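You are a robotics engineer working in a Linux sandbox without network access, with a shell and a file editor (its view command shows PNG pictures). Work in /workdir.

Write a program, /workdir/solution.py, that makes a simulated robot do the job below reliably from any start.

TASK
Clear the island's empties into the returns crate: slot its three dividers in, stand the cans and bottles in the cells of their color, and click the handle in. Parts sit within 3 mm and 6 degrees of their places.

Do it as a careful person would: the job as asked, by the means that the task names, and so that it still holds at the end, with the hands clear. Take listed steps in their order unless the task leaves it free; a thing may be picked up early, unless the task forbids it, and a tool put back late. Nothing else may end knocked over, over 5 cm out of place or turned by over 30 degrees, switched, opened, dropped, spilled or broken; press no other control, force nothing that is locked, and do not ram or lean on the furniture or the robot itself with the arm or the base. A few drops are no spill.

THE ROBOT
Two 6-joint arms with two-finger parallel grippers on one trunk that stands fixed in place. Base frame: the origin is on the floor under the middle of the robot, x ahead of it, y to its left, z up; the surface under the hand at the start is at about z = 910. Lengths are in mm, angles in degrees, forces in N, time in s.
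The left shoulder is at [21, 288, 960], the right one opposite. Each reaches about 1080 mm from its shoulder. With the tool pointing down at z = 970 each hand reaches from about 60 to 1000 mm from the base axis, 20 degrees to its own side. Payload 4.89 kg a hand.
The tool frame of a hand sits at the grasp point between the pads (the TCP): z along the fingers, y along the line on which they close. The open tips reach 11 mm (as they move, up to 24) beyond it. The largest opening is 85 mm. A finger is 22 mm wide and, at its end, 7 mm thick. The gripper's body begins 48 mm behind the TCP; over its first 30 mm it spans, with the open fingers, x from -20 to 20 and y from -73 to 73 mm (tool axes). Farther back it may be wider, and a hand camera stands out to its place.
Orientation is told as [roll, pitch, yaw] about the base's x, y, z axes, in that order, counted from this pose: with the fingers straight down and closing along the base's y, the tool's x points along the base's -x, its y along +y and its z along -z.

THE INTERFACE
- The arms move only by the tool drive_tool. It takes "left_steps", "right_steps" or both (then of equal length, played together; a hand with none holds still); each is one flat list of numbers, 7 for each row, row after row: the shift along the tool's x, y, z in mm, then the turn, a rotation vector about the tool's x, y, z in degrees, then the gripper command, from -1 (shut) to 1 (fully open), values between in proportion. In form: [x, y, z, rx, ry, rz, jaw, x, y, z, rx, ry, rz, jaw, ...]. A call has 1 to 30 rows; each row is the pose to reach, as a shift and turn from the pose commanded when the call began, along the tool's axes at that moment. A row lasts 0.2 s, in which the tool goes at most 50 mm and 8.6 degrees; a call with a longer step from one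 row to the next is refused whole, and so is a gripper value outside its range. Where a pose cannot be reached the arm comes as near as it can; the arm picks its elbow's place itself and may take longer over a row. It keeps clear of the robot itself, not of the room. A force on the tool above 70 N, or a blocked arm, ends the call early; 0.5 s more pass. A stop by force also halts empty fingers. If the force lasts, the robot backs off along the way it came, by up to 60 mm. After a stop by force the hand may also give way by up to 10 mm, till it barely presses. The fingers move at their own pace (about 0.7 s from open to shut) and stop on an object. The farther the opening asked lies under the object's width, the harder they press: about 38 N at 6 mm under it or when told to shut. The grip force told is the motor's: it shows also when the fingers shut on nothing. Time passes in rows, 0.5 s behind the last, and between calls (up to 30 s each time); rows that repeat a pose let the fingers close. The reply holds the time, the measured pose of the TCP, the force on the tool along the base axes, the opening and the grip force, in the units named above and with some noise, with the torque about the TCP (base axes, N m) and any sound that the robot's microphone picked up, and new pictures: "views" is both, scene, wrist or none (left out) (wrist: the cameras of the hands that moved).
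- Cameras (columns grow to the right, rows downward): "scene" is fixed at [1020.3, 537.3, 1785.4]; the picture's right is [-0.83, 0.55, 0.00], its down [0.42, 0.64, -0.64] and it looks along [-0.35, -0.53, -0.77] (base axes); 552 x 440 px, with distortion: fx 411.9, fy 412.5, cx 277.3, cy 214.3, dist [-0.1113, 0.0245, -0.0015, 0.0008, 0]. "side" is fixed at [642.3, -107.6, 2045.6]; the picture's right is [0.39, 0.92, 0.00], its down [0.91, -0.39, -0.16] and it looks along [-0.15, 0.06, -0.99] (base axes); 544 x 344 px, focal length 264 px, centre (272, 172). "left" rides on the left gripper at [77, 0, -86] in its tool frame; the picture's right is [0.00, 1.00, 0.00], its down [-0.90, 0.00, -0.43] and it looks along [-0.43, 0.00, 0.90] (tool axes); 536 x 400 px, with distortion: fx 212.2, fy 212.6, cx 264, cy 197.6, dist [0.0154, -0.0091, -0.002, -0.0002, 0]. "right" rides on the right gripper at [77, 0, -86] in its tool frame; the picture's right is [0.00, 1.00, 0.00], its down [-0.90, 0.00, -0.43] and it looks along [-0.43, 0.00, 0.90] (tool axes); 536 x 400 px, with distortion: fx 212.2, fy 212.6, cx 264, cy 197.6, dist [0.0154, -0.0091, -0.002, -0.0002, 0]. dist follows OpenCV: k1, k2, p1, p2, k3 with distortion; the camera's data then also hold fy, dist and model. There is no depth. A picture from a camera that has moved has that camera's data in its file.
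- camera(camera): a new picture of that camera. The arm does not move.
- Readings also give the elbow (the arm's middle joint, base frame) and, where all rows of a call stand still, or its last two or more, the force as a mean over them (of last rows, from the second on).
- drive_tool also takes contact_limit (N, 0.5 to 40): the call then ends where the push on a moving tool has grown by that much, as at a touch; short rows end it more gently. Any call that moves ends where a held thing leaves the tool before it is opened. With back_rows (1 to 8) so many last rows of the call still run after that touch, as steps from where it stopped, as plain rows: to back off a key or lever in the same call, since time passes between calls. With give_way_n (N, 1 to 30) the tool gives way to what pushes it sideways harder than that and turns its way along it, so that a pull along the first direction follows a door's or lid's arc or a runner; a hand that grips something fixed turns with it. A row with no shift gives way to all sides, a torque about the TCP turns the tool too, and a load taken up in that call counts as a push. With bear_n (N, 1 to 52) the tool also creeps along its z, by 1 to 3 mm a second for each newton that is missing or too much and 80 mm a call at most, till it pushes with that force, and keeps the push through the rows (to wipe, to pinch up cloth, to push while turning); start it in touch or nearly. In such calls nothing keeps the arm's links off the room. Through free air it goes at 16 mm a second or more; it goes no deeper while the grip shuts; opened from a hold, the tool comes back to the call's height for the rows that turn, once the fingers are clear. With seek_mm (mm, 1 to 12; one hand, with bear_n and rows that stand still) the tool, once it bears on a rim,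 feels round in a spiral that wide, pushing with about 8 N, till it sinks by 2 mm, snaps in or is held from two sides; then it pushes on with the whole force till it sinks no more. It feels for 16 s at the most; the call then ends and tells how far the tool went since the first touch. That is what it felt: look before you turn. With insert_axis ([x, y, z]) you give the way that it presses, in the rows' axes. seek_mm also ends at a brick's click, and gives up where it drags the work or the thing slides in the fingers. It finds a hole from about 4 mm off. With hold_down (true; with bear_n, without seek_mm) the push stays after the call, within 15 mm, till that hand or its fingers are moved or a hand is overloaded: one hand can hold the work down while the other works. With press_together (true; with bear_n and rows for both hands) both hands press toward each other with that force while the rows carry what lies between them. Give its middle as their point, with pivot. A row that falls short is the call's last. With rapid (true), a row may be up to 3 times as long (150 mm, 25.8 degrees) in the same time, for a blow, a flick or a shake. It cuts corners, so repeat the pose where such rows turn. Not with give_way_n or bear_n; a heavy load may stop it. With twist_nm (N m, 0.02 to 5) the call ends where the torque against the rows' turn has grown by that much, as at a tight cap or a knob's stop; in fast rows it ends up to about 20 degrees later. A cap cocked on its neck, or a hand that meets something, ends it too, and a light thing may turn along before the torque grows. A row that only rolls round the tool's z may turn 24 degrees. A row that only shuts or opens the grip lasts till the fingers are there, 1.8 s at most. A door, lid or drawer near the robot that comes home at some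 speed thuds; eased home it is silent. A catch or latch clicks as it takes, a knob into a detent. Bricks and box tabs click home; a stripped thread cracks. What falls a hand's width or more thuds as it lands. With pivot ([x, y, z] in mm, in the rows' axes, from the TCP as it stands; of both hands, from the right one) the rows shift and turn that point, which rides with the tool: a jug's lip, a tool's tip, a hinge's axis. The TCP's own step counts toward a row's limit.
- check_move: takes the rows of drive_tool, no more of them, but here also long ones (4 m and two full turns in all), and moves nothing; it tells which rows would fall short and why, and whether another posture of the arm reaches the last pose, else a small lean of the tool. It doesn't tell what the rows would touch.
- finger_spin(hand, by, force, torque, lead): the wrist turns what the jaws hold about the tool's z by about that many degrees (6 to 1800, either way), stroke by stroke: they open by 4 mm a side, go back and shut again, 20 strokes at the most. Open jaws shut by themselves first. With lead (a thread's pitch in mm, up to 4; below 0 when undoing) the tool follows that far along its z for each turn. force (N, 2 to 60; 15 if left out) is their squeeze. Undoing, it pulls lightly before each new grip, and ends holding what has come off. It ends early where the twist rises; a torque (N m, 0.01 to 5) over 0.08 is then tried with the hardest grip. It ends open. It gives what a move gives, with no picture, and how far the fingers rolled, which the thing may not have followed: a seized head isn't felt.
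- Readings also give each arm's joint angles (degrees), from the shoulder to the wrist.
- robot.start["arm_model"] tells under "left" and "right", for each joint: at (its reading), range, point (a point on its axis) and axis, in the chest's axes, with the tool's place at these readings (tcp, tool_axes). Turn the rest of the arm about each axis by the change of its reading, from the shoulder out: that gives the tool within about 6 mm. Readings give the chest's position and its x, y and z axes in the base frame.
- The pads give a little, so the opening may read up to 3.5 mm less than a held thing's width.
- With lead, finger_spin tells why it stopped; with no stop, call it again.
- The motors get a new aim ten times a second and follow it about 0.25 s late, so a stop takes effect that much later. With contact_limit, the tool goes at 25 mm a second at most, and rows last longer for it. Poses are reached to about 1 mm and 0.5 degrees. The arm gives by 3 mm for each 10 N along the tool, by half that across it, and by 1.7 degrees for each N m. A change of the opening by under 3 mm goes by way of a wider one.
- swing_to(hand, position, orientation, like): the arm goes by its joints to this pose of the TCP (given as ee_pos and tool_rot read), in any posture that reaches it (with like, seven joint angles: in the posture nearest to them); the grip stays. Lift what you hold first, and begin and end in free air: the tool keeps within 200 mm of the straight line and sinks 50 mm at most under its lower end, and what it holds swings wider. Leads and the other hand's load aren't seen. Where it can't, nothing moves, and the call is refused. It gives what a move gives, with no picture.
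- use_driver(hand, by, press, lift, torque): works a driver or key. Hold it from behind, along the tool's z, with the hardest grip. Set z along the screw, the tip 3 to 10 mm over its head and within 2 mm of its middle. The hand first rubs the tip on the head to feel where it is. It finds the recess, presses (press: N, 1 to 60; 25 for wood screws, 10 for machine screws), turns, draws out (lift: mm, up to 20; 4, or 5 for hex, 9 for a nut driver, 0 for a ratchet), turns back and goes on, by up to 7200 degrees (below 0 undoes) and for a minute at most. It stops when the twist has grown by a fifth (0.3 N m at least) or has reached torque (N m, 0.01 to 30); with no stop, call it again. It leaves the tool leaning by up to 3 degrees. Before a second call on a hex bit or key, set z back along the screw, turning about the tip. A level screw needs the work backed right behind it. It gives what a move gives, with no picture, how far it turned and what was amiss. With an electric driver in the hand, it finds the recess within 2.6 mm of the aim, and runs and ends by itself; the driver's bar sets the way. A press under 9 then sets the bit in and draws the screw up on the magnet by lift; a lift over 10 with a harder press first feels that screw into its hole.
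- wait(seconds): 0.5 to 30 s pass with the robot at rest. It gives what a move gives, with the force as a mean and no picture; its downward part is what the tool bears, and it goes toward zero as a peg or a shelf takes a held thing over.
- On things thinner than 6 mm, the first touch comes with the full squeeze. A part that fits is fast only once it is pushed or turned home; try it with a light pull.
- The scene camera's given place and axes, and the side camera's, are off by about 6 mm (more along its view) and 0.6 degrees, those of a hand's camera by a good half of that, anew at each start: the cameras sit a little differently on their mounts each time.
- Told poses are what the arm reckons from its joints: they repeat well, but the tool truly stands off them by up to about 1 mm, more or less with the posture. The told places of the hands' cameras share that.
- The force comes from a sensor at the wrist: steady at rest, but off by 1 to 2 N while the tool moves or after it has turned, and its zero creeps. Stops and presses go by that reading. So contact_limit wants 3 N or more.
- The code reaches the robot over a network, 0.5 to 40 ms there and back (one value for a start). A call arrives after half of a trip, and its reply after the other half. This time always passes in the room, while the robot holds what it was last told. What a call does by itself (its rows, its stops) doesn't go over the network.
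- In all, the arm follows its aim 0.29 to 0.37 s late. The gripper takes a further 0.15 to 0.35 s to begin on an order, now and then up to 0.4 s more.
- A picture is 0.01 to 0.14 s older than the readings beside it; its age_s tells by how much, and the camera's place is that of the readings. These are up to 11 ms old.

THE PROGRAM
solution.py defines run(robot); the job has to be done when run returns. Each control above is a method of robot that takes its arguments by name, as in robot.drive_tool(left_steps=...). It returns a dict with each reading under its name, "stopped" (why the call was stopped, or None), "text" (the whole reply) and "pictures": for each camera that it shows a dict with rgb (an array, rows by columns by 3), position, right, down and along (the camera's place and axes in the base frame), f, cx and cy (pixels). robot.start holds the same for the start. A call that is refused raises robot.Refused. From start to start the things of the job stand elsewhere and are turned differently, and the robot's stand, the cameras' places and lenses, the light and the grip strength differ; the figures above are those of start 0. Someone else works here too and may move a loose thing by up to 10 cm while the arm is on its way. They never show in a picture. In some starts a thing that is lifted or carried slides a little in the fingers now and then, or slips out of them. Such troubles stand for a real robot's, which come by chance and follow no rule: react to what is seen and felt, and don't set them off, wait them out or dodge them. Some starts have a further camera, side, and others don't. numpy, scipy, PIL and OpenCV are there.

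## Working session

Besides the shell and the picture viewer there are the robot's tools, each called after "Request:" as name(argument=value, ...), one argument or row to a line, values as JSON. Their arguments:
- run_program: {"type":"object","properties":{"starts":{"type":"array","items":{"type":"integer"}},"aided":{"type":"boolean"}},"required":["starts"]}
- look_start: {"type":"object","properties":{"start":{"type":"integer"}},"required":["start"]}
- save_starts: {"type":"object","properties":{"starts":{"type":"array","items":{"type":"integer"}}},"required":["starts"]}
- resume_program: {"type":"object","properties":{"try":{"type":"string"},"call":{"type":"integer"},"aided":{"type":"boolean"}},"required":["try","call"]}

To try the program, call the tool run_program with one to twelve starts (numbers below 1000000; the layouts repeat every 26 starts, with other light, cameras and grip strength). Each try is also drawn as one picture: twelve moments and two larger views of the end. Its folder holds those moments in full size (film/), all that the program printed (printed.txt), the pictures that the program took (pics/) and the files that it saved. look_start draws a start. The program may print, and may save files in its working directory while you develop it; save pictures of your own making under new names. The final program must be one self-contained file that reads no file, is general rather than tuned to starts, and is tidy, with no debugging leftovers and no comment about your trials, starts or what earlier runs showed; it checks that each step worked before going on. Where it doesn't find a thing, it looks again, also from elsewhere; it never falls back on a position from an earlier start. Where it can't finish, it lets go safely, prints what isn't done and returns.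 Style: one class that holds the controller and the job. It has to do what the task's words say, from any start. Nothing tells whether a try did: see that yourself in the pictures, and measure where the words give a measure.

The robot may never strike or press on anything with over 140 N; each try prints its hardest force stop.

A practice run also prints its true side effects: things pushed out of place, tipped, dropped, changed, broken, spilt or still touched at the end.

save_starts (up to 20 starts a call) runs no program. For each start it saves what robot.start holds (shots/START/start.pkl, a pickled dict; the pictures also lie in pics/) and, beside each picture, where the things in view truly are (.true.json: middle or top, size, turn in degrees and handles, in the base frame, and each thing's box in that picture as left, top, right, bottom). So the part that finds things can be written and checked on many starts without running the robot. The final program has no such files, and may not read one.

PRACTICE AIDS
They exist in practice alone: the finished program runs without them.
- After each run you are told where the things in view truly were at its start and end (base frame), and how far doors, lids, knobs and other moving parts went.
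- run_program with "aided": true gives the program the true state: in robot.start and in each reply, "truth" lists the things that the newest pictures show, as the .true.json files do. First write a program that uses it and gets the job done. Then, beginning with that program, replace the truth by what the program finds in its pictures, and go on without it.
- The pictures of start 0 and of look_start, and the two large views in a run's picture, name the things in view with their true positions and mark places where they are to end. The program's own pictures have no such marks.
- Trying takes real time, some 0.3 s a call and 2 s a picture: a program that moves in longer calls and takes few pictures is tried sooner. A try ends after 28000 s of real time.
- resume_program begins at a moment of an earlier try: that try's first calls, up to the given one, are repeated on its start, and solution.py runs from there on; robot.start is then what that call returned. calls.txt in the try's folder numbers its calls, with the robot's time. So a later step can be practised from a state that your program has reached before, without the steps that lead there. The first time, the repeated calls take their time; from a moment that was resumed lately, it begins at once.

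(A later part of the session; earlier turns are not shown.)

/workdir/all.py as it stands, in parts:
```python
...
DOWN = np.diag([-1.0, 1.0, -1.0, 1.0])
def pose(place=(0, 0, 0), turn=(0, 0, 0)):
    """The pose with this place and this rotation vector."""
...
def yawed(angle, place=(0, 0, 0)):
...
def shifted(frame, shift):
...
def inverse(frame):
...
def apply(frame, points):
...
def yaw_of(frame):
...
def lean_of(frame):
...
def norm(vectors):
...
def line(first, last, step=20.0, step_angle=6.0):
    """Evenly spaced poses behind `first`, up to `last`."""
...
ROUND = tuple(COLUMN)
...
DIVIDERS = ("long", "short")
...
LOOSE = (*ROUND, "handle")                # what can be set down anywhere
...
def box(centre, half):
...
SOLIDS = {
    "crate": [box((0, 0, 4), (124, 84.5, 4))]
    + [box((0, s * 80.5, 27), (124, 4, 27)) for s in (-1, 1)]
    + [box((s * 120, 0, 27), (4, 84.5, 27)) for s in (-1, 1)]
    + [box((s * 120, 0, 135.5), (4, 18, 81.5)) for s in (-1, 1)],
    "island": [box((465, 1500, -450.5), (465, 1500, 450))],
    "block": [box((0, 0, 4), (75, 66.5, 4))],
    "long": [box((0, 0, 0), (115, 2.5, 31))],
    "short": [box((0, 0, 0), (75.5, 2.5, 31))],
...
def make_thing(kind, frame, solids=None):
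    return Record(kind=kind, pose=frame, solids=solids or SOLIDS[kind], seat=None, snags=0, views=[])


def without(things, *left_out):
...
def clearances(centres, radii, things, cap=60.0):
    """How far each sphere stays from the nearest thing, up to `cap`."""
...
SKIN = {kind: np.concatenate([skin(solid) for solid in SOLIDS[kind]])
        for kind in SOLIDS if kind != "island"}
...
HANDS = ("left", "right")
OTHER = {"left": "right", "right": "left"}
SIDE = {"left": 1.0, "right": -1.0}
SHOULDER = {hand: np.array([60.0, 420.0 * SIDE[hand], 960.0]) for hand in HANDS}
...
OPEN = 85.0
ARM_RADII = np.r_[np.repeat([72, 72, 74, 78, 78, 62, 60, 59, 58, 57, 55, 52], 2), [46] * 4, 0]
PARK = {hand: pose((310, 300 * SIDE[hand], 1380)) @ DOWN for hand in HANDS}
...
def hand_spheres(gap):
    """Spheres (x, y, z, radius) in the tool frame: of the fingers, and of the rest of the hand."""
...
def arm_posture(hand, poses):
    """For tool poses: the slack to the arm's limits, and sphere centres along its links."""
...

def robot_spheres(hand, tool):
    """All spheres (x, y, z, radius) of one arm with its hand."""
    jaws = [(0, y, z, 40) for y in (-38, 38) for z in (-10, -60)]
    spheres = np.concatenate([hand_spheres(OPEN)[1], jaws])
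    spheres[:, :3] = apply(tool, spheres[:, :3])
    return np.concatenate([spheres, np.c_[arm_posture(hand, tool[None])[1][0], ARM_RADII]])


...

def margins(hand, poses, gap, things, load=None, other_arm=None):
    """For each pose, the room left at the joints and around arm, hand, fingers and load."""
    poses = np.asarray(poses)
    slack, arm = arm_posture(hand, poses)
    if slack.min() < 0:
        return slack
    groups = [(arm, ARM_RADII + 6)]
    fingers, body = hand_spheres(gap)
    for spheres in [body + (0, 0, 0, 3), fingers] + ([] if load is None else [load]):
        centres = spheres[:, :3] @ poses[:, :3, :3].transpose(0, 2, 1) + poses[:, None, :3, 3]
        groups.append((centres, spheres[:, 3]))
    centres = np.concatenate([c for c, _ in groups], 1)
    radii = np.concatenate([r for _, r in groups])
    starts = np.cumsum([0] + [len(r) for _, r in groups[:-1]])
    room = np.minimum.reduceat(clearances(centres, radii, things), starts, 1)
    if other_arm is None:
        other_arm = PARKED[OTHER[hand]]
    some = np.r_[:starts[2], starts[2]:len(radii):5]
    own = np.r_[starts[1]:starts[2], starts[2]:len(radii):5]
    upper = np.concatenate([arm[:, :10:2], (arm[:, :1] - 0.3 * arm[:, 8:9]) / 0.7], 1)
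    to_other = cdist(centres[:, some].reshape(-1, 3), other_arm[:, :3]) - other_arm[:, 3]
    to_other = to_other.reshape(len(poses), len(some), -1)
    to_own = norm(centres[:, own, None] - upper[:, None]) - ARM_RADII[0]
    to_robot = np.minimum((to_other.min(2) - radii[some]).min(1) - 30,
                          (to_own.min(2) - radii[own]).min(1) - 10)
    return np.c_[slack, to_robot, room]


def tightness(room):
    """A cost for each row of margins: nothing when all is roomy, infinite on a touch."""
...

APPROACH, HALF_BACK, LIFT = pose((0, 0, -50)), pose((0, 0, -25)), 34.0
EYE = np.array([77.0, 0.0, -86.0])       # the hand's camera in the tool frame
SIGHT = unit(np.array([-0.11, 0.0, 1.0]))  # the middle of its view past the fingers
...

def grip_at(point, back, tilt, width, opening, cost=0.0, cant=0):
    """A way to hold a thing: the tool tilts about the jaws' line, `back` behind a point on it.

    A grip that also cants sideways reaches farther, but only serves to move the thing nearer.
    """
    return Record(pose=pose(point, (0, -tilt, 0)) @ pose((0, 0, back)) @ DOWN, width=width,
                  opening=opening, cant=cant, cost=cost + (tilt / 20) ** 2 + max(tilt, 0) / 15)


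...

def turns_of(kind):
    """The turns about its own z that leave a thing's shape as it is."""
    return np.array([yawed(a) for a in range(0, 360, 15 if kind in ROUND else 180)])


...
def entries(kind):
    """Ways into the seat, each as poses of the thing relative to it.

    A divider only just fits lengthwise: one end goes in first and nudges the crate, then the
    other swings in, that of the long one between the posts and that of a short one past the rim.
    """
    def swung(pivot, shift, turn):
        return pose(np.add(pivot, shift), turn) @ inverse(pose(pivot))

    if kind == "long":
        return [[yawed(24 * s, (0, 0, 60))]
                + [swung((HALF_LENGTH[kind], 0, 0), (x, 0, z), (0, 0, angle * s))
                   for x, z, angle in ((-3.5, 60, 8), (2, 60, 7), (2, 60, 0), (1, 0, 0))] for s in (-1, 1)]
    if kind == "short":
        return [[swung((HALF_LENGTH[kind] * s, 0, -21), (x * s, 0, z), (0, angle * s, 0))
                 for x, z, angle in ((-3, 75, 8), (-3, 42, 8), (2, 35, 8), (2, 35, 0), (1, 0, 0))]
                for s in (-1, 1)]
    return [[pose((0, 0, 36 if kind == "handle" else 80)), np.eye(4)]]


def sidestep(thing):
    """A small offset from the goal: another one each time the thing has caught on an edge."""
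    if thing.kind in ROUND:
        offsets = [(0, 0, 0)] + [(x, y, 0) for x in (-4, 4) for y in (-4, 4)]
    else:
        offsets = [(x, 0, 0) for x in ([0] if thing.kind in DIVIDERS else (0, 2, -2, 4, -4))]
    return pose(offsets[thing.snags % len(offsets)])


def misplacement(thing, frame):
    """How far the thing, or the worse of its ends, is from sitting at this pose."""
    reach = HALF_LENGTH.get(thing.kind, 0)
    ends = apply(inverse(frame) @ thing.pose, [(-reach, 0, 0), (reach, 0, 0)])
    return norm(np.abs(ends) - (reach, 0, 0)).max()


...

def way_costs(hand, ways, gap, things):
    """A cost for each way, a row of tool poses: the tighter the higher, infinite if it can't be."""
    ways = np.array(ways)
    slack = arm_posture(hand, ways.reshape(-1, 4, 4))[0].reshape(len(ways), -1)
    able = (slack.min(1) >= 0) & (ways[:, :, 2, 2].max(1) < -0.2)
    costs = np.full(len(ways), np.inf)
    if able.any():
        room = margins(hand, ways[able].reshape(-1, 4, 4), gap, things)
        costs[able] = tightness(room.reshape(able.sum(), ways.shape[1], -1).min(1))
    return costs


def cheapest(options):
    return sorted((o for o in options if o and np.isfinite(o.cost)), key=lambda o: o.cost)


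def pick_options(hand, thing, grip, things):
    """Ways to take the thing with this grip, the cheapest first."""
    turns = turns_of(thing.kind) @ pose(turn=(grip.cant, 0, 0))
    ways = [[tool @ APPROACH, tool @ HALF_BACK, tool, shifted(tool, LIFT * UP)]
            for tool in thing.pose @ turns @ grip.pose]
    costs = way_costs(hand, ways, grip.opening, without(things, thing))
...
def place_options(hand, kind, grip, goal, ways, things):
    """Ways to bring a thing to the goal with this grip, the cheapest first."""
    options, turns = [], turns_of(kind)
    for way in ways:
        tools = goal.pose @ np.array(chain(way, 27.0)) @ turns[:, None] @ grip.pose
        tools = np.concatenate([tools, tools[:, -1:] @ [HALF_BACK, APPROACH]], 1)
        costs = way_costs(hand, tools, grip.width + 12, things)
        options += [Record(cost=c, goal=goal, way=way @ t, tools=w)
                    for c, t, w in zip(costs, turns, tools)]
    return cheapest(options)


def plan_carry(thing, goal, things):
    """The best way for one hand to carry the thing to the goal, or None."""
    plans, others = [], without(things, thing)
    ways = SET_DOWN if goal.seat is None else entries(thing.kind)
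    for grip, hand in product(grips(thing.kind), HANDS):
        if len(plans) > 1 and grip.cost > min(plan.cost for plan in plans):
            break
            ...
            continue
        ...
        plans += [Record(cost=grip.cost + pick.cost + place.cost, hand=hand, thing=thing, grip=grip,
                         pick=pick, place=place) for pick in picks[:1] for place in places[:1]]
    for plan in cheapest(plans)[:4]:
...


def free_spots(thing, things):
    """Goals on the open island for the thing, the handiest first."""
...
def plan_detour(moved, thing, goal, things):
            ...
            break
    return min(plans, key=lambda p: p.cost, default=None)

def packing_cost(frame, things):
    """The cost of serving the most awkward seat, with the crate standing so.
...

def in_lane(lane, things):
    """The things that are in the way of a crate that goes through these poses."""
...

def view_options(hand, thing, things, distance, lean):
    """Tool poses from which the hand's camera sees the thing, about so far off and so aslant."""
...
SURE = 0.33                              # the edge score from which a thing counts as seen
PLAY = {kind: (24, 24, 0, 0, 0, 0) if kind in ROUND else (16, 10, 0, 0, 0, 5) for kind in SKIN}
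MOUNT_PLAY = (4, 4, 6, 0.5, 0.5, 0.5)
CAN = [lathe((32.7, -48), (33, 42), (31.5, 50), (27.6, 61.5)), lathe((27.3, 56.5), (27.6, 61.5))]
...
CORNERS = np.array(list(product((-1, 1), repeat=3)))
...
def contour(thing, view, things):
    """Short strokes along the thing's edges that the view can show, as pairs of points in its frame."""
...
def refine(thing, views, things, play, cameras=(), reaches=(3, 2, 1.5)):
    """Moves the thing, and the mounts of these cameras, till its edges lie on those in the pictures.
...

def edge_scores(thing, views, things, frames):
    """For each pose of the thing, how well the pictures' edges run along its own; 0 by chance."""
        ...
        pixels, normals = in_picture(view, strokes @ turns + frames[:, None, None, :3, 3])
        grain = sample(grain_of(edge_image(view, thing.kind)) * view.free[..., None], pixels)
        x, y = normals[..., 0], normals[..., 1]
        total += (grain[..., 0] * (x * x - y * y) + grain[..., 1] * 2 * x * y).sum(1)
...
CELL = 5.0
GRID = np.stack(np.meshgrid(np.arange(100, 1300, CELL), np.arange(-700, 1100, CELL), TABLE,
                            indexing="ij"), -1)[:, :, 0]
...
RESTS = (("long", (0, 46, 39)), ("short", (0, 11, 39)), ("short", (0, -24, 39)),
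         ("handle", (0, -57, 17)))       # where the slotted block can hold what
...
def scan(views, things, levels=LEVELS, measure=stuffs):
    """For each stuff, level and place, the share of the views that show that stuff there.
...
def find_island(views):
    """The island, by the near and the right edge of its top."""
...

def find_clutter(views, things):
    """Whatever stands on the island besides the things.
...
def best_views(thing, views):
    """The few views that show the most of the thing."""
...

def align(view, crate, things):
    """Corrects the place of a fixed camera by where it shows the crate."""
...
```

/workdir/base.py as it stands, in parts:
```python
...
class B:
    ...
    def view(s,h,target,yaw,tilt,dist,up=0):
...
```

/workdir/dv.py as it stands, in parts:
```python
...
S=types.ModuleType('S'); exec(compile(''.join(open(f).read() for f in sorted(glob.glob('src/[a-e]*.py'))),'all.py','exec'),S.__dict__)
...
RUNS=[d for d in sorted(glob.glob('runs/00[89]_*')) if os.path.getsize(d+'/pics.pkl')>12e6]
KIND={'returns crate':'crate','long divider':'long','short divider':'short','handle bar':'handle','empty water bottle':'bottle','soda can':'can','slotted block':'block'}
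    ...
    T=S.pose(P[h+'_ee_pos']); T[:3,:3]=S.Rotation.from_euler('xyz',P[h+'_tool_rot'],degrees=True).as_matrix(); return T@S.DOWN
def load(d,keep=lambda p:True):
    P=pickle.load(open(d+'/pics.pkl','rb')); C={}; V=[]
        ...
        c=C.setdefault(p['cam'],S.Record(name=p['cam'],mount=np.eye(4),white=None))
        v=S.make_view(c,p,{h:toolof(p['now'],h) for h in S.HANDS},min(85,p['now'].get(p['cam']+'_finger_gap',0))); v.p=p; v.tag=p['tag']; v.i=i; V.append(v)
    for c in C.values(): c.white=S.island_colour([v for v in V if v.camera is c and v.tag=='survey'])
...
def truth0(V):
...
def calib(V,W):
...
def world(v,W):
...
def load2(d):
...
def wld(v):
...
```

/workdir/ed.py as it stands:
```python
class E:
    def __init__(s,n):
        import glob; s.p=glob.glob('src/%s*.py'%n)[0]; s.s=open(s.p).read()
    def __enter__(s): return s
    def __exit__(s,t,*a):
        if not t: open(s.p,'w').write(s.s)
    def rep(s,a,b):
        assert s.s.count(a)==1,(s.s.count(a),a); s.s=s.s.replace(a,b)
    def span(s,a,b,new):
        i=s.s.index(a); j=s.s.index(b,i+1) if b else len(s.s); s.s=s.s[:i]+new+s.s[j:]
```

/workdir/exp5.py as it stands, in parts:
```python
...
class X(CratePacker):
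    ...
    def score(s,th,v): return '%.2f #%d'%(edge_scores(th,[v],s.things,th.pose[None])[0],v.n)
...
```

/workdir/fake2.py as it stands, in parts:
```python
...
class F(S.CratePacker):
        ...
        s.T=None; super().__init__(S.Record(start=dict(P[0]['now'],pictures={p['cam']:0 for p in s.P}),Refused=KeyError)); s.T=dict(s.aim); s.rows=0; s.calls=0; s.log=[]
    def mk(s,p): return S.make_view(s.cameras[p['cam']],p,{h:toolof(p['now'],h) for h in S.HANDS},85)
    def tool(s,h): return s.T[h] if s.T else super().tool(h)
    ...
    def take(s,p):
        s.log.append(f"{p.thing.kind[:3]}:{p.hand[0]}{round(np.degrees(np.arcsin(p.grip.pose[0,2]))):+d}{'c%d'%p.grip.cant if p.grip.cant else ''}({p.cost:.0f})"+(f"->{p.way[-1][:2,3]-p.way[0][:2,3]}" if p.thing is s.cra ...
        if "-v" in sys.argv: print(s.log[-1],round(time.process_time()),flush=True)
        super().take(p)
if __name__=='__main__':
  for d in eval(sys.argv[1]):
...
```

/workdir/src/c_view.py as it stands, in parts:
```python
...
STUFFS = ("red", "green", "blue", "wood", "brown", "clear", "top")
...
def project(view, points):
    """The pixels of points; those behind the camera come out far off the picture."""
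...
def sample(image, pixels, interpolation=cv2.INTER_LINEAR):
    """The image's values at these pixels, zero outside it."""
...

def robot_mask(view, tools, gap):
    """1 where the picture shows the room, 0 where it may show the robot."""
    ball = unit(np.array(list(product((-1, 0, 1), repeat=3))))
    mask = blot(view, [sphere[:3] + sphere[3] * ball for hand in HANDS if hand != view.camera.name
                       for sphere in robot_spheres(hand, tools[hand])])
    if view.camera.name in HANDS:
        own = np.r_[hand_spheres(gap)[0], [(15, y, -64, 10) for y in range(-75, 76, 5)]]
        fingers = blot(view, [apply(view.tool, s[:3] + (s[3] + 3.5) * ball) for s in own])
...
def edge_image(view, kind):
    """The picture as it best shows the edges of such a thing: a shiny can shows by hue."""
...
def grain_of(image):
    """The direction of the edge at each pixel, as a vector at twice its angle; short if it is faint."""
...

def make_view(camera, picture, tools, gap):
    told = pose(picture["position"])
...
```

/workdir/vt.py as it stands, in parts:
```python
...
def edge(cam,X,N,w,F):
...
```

View /workdir/v/a.png

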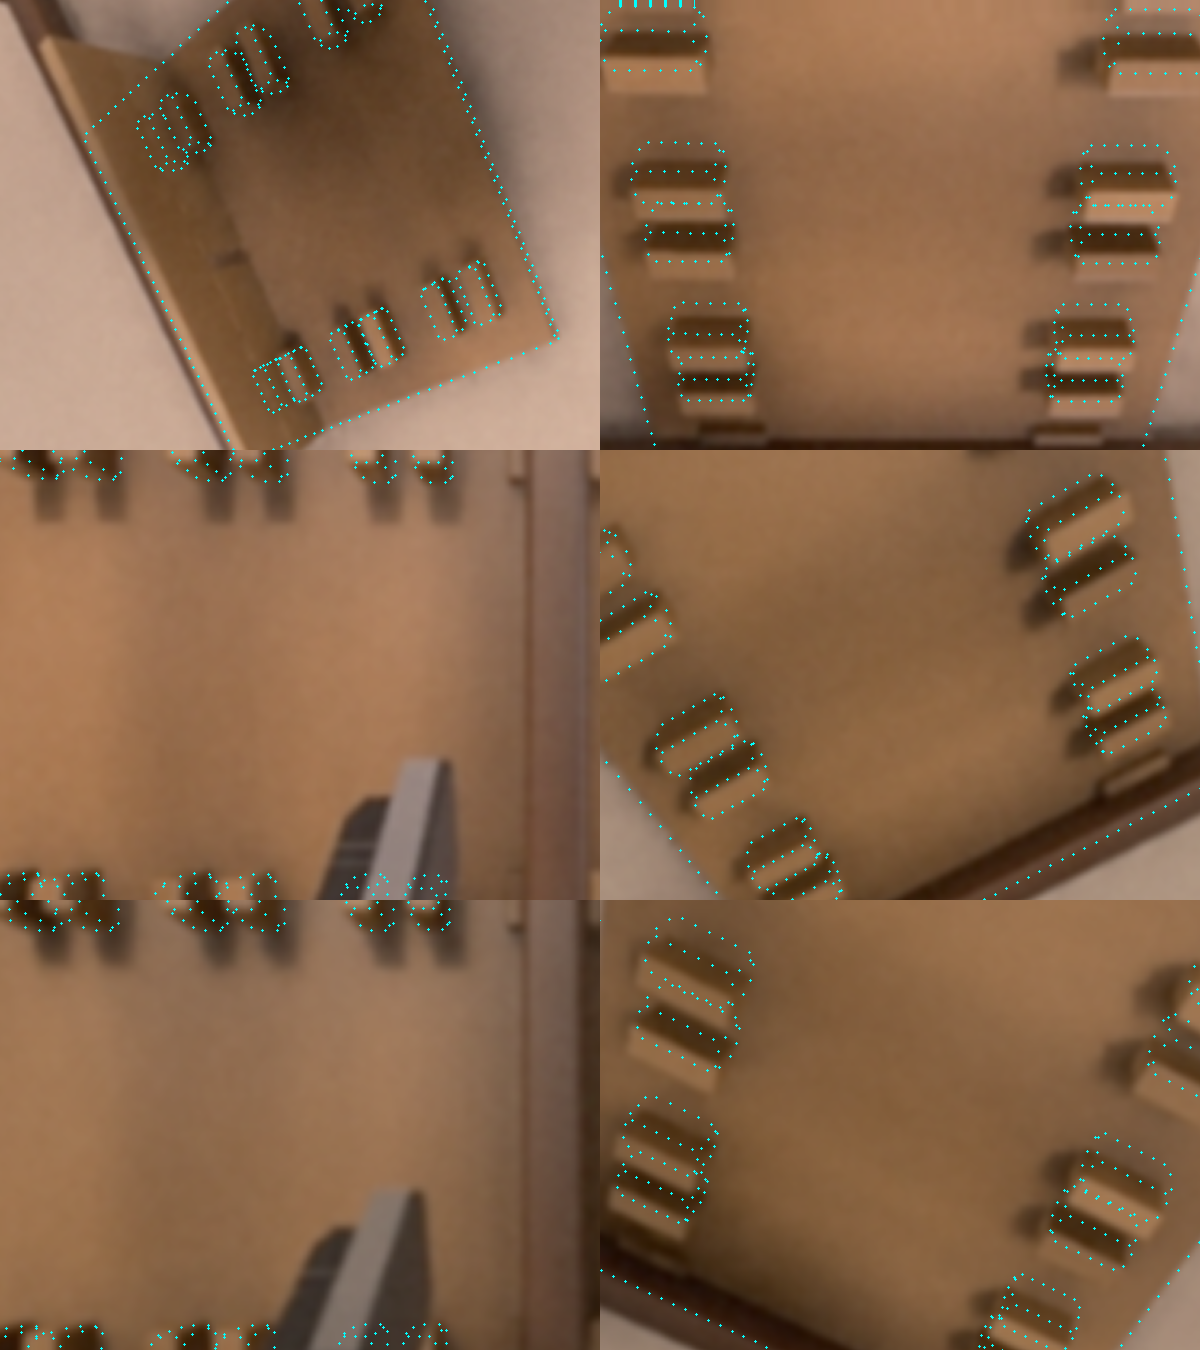

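```bash
cd /workdir && python3 - <<'EOF'
from ed import E
with E('a') as e:
    e.rep('''"block": [box((0, 0, 4), (75, 66.5, 4))],''','''"block": [box((0, 0, 4), (75, 66.5, 4))]
    + [box((x, y, 18), (10, 8, 10)) for x in (-50, 50) for y in (46, 11, -24)],''')
    e.rep('''    return Record(kind=kind, pose=frame, solids=solids or SOLIDS[kind], seat=None, snags=0, views=[])''',
'''    return Record(kind=kind, pose=frame, solids=solids or SOLIDS[kind], views=[],
                  seat=None, fallen=False, seatings=0)''')
    e.span('def robot_spheres','def margins','''def robot_spheres(hand, tool, gap):
    """All spheres (x, y, z, radius) of one arm with its hand."""
    spheres = np.concatenate(hand_spheres(gap)) + (0, 0, 0, 4)
    spheres[:, :3] = apply(tool, spheres[:, :3])
    return np.concatenate([spheres, np.c_[arm_posture(hand, tool[None])[1][0], ARM_RADII]])


PARKED = {hand: robot_spheres(hand, PARK[hand], OPEN)[::2] for hand in HANDS}


''')
with E('c') as e:
    e.rep('def robot_mask(view, tools, gap):','def robot_mask(view, tools, gaps):')
    e.rep('robot_spheres(hand, tools[hand])','robot_spheres(hand, tools[hand], gaps[hand])')
    e.rep('own = np.r_[hand_spheres(gap)[0], [(15, y, -64, 10) for y in range(-75, 76, 5)]]','''own = [*hand_spheres(gaps[view.camera.name])[0],
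               *np.linspace((15, -75, -64, 10), (15, 75, -64, 10), 31)]''')
    e.rep('def make_view(camera, picture, tools, gap):','def make_view(camera, picture, tools, gaps):')
    e.rep('robot_mask(view, tools, gap)\n','robot_mask(view, tools, gaps)\n')
with E('b') as e:
    e.span('def grip_at','def turns_of','''def grip_at(point, back, tilt, width, opening, cost=0.0, cant=0, roll=0):
    """A way to hold a thing: the tool tilts about the jaws' line, `back` behind a point on it.

    A grip that also cants sideways reaches farther, but only serves to move the thing nearer.
    One that rolls a quarter turn round the thing's length takes it where it lies on its side.
    """
    tool = pose(turn=(roll, 0, 0)) @ pose(point, (0, -tilt, 0)) @ pose((0, 0, back)) @ DOWN
    return Record(pose=tool, width=width, opening=opening, cant=cant,
                  cost=cost + (tilt / 20) ** 2 + max(tilt, 0) / 15)


def grips(kind):
    """The ways to hold a thing of this kind, the best first."""
    if kind in DIVIDERS:
        places = (0, -20, 20, -62, 62) if kind == "long" else (-30, 30, -42, 42, -52, 52)
        found = [grip_at((x, 0, 17.5), 8, tilt, 5, 24, abs(x) / 8 + 10 * (abs(x) > 50))
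                 for x in places for tilt in range(-40, 31, 10)]
    elif kind == "handle":
        found = [grip_at((x, 0, abs(tilt) / 5.5 - 2.5), 20, tilt, 12, 34, abs(x) / 5)
                 for x in (0, -40, 40) for tilt in range(-50, 41, 10)]
        found += [grip_at((x, 0, abs(tilt) / 5.5 - 2.5), 20 + abs(cant) / 3.5, tilt, 12, 26,
                          8 + abs(x) / 30 + cant ** 2 / 6, cant) for x in (0, -105, 105)
                  for tilt in range(-40, 41, 20) for cant in (-12, -7, -2, 2, 7, 12)]
    elif kind == "crate":
        found = [grip_at((x, y, 38), 10, tilt, 8, 44, abs(x) / 20)
                 for x in (0, -79, 79) for y in (-80.5, 80.5) for tilt in range(-60, 61, 15)]
    elif kind == "bottle":
        found = [grip_at((0, 0, 98), 8, tilt, 30, 60) for tilt in range(-75, 76, 15)]
    else:
        found = [grip_at((0, 0, 37), 0, tilt, 65, OPEN) for tilt in range(-75, 76, 15)]
    return cheapest(found)


def side_grips(kind):
    """The ways to take a slim thing that lies on its side, by its upper and lower edge."""
    width, back = (12, 17.5) if kind == "handle" else (62, 16)
    places = (-20, 20, -45, 45, 0) if kind == "short" else (-65, 65, 0, -95, 95)
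    return cheapest(grip_at((x, 0, abs(tilt) / 5.5), back - abs(cant) * width / 115, tilt, width,
                            width + 12, number + abs(cant) / 2, cant, roll)
                    for number, x in enumerate(places) for tilt in range(-30, 31, 15)
                    for cant in (0, -8, 8) for roll in (-90, 90))


''')
    e.rep('''((-3.5, 60, 8), (2, 60, 7), (2, 60, 0), (1, 0, 0))''','''((-3.5, 60, 8), (2.5, 60, 7), (2.5, 60, 0), (1.5, 0, 0))''')
    e.rep('''((-3, 75, 8), (-3, 42, 8), (2, 35, 8), (2, 35, 0), (1, 0, 0))''','''((-3.5, 75, 10), (-3.5, 39, 10), (3, 38, 10), (3, 36, 0), (2, 0, 0))''')
    e.span('def sidestep','def misplacement','''def sidesteps(kind):
    """Small offsets from the goal, to try one after the other while the thing catches on an edge."""
    if kind in ROUND:
        return [np.eye(4)] + [pose((x, y, 0)) for x in (-4, 4) for y in (-4, 4)]
    return [pose((x, 0, 0)) for x in (0, 0, 2, -2, 4, -4)]


''')
    e.rep('def way_costs(hand, ways, gap, things):','def way_costs(hand, ways, gap, things, other_arm=None):')
    e.rep('room = margins(hand, ways[able].reshape(-1, 4, 4), gap, things)','room = margins(hand, ways[able].reshape(-1, 4, 4), gap, things, None, other_arm)')
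    e.rep('''def cheapest(options):
    return sorted((o for o in options if o and np.isfinite(o.cost)), key=lambda o: o.cost)


''','')
    e.rep('def grip_at','''def cheapest(options):
    return sorted((o for o in options if o and np.isfinite(o.cost)), key=lambda o: o.cost)


def best_of(options):
    return next(iter(cheapest(options)), None)


def grip_at''')
    e.rep('''                         pick=pick, place=place) for pick in picks[:1] for place in places[:1]]''','''                         pick=pick, place=place, goal=goal) for pick in picks[:1] for place in places[:1]]''')
    e.rep('''        options += [Record(cost=c, goal=goal, way=way @ t, tools=w)
                    for c, t, w in zip(costs, turns, tools)]''','''        options += [Record(cost=c, way=way @ t, tools=w) for c, t, w in zip(costs, turns, tools)]''')
    e.rep('def free_spots','''def onward_grips(hand, thing, goal, things):
    """The grips with which this hand can seat the thing, each with the cost of that."""
    found, others = [grip for grip in grips(thing.kind) if not grip.cant], without(things, thing)
    for grip in found:
        place = best_of(place_options(hand, thing.kind, grip, goal, entries(thing.kind), others))
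        grip.cost += place.cost if place else np.inf
    return cheapest(found)


def plan_meeting(giver, in_hand, onward, things):
    """Where a hand best holds out a thing for the other to take with one of the grips, or None."""
    meetings, taker = [], OTHER[giver]
    for heading, roll in product(range(0, 360, 15), (-45, 45)):
        frame = yawed(heading, MEETING) @ pose(turn=(roll, 0, 0))
        tool = frame @ inverse(in_hand)
        cost = way_costs(giver, [[tool, tool @ FAR_BACK]], OPEN, things)[0]
        if np.isfinite(cost) and SIDE[taker] * tool[1, 2] > 0.5:
            choices = [(grip, turn, frame @ turn @ grip.pose) for grip in onward
                       for turn in (np.eye(4), yawed(180))]
            costs = way_costs(taker, [[target @ FAR_BACK] for *_, target in choices], OPEN, things,
                              robot_spheres(giver, tool, OPEN))
            costs += way_costs(taker, [[target] for *_, target in choices], OPEN, things)
            for (grip, turn, target), more in zip(choices, costs):
                own, other = robot_spheres(giver, tool, OPEN), robot_spheres(taker, target, grip.opening)
                room = (cdist(own[:, :3], other[:, :3]) - own[:, 3:] - other[:, 3]).min(keepdims=True)
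                meetings.append(Record(cost=cost + more + grip.cost + 4 * tightness(room - 8)[0],
                                       tool=tool, grip=grip, turn=turn))
    return best_of(meetings)


def plan_handover(thing, goal, things):
    """The best way to take a thing that lies on its side and pass it on to be seated, or None."""
    plans = []
    for hand in HANDS:
        onward = onward_grips(OTHER[hand], thing, goal, things)
        plans += [Record(cost=grip.cost + pick.cost + onward[0].cost, hand=hand, thing=thing, grip=grip,
                         pick=pick, goal=goal, onward=onward) for grip in side_grips(thing.kind) if onward
                  for pick in pick_options(hand, thing, grip, things)]
    return next((plan for plan in cheapest(plans)[:12]
                 if plan_meeting(plan.hand, inverse(plan.grip.pose), plan.onward, things)), None)


def free_spots''')
    e.rep('    return min(plans, key=lambda p: p.cost, default=None)','    return best_of(plans)')
    e.rep('''APPROACH, HALF_BACK, LIFT = pose((0, 0, -50)), pose((0, 0, -25)), 34.0
''','''HALF_BACK, APPROACH, FAR_BACK = (pose((0, 0, -back)) for back in (25, 50, 120))
LIFT = 34.0
MEETING = np.array([500.0, 0.0, 1290.0])  # where one hand shows or passes a thing to the other
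''')
    e.span('def in_lane','def view_options','''def in_lane(thing, lane):
    """Whether the thing is in the way of a crate that goes through these poses."""
    swept = np.array([apply(frame, SKIN["crate"][::3]) for frame in lane])
    return thing.kind not in ("crate", "island") and clearances(swept, 0.0, [thing]).min() < 28


def hinders(thing, drag):
    """Whether the thing is in the way of the crate or of the arm that draws it."""
    room = margins(drag.hand, drag.pick.tools + drag.way, drag.grip.opening, [thing])
    return in_lane(thing, drag.lane) or room[:, -3:].min() < 12


def drag_options(crate, lane, things):
    """Ways to hold the crate by a wall and draw it along the lane."""
    before, after = (things + [make_thing("crate", frame)] for frame in (crate.pose, lane[-1]))
    for grip, hand in product(grips("crate"), HANDS):
        for pick in pick_options(hand, crate, grip, before):
            way = [frame @ pick.turn @ grip.pose for frame in lane]
            cost = way_costs(hand, [way], grip.opening, things)[0] + grip.cost + pick.cost
            cost += way_costs(hand, [[way[-1], way[-1] @ APPROACH]], grip.opening, after)[0]
            yield Record(cost=cost, hand=hand, thing=crate, grip=grip, pick=pick, lane=lane, way=way)


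def plan_drag(crate, things):
    """The best way to draw the crate over the island to where all seats are in reach, or None."""
    loose = [t for t in things if t.kind in LOOSE]
    fixed, lanes = without(things, crate, *loose), []
    for x, y, angle in product(range(-360, 1, 30), range(-160, 161, 40), range(-40, 41, 20)):
        frames = line(crate.pose, shifted(crate.pose, (x, y, 0)) @ yawed(angle), 40, 10)
        if not any(in_lane(t, frames) for t in fixed):
            reach = np.mean([norm(frames[-1][:3, 3] - SHOULDER[hand]) for hand in HANDS])
            cost = 5 * sum(in_lane(t, frames) for t in loose) + abs(reach - 780) / 5
            lanes.append(Record(frames=frames, cost=cost))
    plans = cheapest(best_of(drag_options(crate, lane.frames, fixed)) for lane in cheapest(lanes)[:30])
    for plan in plans:
        plan.cost += 2 * packing_cost(plan.lane[-1], things) + 5 * sum(hinders(t, plan) for t in loose)
    return best_of(plans)


''')
with E('d_fit') as e:
    e.rep('def edge_scores(thing, views, things, frames):','def edge_scores(thing, views, things, frames, blur=0.1):')
    e.rep('''        grain = sample(grain_of(edge_image(view, thing.kind)) * view.free[..., None], pixels)
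''','''        grain = grain_of(edge_image(view, thing.kind)) * view.free[..., None]
        grain = sample(cv2.GaussianBlur(grain, (0, 0), blur), pixels)
''')
    e.rep('MOUNT_PLAY = ','FALLEN_PLAY = (6, 4, 4, 4, 2, 3)\nMOUNT_PLAY = ')
with E('d_look') as e:
    e.rep('def align(','''def unexplained(view, things):
    """The view with the edges of these things blanked out."""
    free = view.free.copy()
    for thing in (t for t in things if t.kind in SKIN):
        for pixel in project(view, apply(thing.pose, contour(thing, view, things)[:, 0])):
            cv2.circle(free, pixel.round().astype(int), 1, 0, 2)
    return Record(**{**vars(view), "free": free})


def tossed(kind, found, random, count):
    """Random poses of a fallen thing: those of many that lie most within stuff of its colour."""
    stuff = {"long": "wood", "short": "wood", "handle": "brown", "bottle": "clear"}.get(kind, kind)
    shares, half = found.shares[STUFFS.index(stuff)], SOLIDS[kind][0].half
    odds = shares.max(0).ravel().astype(float) ** 4 + 1e-9
    frames = np.tile(np.eye(4), (10 * count, 1, 1))
    angles = random.normal(0, (22, 10, 0), (len(frames), 3)) * random.uniform(0, 1.4, (len(frames), 1))
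    angles[:, 0] += 90 * (kind != "handle")
    angles[:, 2] = random.uniform(0, 360, len(frames))
    frames[:, :3, :3] = Rotation.from_euler("xyz", angles, degrees=True).as_matrix()
    frames[:, :3, 3] = random.choice(GRID.reshape(-1, 3), len(frames), p=odds / odds.sum())
    frames[:, 2, 3] += np.abs(frames[:, 2, :3]) @ half + random.normal(0, 25, len(frames)).clip(0)
    fit = 0.0
    for point in (*(0.8 * half * CORNERS), *(0.3 * half * CORNERS[::7])):
        x, y, z = ((frames @ [*point, 1])[:, :3] - GRID[0, 0]).T
        fit += ndimage.map_coordinates(shares, (z / 15, x / CELL, y / CELL), order=1).clip(0, 0.6)
    return frames[np.argsort(fit)[-count:]]


def distinct_best(frames, scores, count):
    """The best poses, but only one of those that are much alike."""
    order = np.argsort(-scores)
    marks = np.c_[frames[order, :2, 3] // 16, np.abs(frames[order, 0, 0]) // 0.25]
    return frames[order[np.sort(np.unique(marks, axis=0, return_index=True)[1])[:count]]]


def fit_fallen(thing, views, things):
    """Fits a thing that may lie anyhow, with the right side up; gives the score."""
    turns = [pose(turn=(angle, 0, 0)) for angle in (0, 90 if thing.kind == "handle" else 180)]
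    refine(thing, views, things, FALLEN_PLAY, reaches=(5, 4, 3, 2))
    rivals = [make_thing(thing.kind, thing.pose @ turn) for turn in turns]
    scores = [refine(rival, views, without(things, thing), FALLEN_PLAY) for rival in rivals]
    thing.pose, thing.fallen = rivals[np.argmax(scores)].pose, True
    if thing.kind == "handle" and lean_of(thing.pose) > 90:
        thing.pose = thing.pose @ pose(turn=(180, 0, 0))
    return edge_scores(thing, views, things, thing.pose[None])[0]


def fallen_guesses(kind, views, things):
    """Things of this kind, lying anyhow, where the views show such edges; the likeliest first."""
    random, views = np.random.default_rng(len(views)), [unexplained(view, things) for view in views]
    standing = [t for t in things if t.kind not in ("block", "crate")]
    frames = tossed(kind, scan(views, standing, np.arange(0, 121, 15)), random, 60000)
    model = make_thing(kind, frames[-1])
    for blur, count in ((4, 400), (3, 200), (3, 100), (2, 50), (2, 30), (1, 20), (1, 10)):
        scores = [edge_scores(model, views, [], part, blur)
                  for part in np.array_split(frames, len(frames) // 3000)]
        best = distinct_best(frames, np.concatenate(scores), count)
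        nudges = random.normal(0, blur * np.array([1.5, 1, 1, 1.5, 0.7, 0.7]), (12000 // count, 6))
        frames = np.concatenate([best] + [best @ pose(nudge[:3], nudge[3:]) for nudge in nudges])
    guesses = [make_thing(kind, frame) for frame in (*best, *rest_poses(kind, things))]
    scores = [fit_fallen(guess, best_views(guess, views), things) for guess in guesses]
    return [guesses[k] for k in np.argsort(scores)[::-1][:3] if scores[k] > 0.6 * SURE]


def align(''')
    e.rep('def find_clutter','''def rest_poses(kind, things):
    """The poses in which the slotted block can hold such a thing."""
    return [block.pose @ pose(place) @ pose((x, 0, 0)) for block in things if block.kind == "block"
            for held, place in RESTS if held == kind for x in (0, -30, 30)]


def find_clutter''')
EOF
python3 - <<'EOF'
import re
s=open('dv.py').read()
s=s.replace("min(85,p['now'].get(p['cam']+'_finger_gap',0))","gaps(p)").replace("def load(d","def gaps(p): return {h:min(85,max(0,p['now'][h+'_finger_gap'])) for h in S.HANDS}\ndef load(d",1)
open('dv.py','w').write(s)
s=open('fake2.py').read().replace("for h in S.HANDS},85)","for h in S.HANDS},gaps(p))").replace('p.place.goal','p.goal'); open('fake2.py','w').write(s)
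EOF
cat > m15.py <<'EOF'
from dv import *
def test(V,W,kind,name):
    T=[t for t in V[-1].p['truth'] if KIND.get(t['name'])==kind]; print(name,len(V),[(t['centre'],t['yaw'],t['tilt']) for t in T])
    t0=time.time(); G=S.fallen_guesses(kind,V,W)
    for g in G: print('   ',g.pose[:3,3],'%.1f %.1f'%(S.yaw_of(g.pose),S.lean_of(g.pose)),'%.2f'%S.edge_scores(g,S.best_views(g,V),W,g.pose[None])[0])
    print('   %.0fs'%(time.time()-t0))
if __name__=='__main__':
    A=load2('runs/011_start22'); V=[v for v in A if v.tag=='again'][:10]; test(V,[t for t in wld(V[0]) if t.kind!='handle'],'handle','22')
    A=load(RUNS[8]); W=truth0(A); calib(A,W); V=[v for v in A if v.tag=='lying']; R,c=world(V[0],W); R=[t for t in S.without(R,c) if t.kind in S.SKIN]+[S.find_island([v for v in A if v.tag=='survey'])]
    for v in V:
        if v.tool is None: S.align(v,R[0],R)
    test(V,R,'short','10')
EOF
python3 m15.py
```

```text
22 10 [([810.0, -274.0, 940.0], 124.0, 12)]
    [ 810.02 -278.35  933.54] -54.8 31.5 0.63
    [ 806.25 -274.09  934.23] -54.8 23.5 0.64
    [ 810.58 -271.86  943.14] -57.0 19.3 0.61
   22sTraceback (most recent call last):
  File "/workdir/m15.py", line 9, in <module>
    A=load(RUNS[8]); W=truth0(A); calib(A,W); V=[v for v in A if v.tag=='lying']; R,c=world(V[0],W); R=[t for t in S.without(R,c) if t.kind in S.SKIN]+[S.find_island([v for v in A if v.tag=='survey'])]
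                                                                                            ~^^^
IndexError: list index out of range
```

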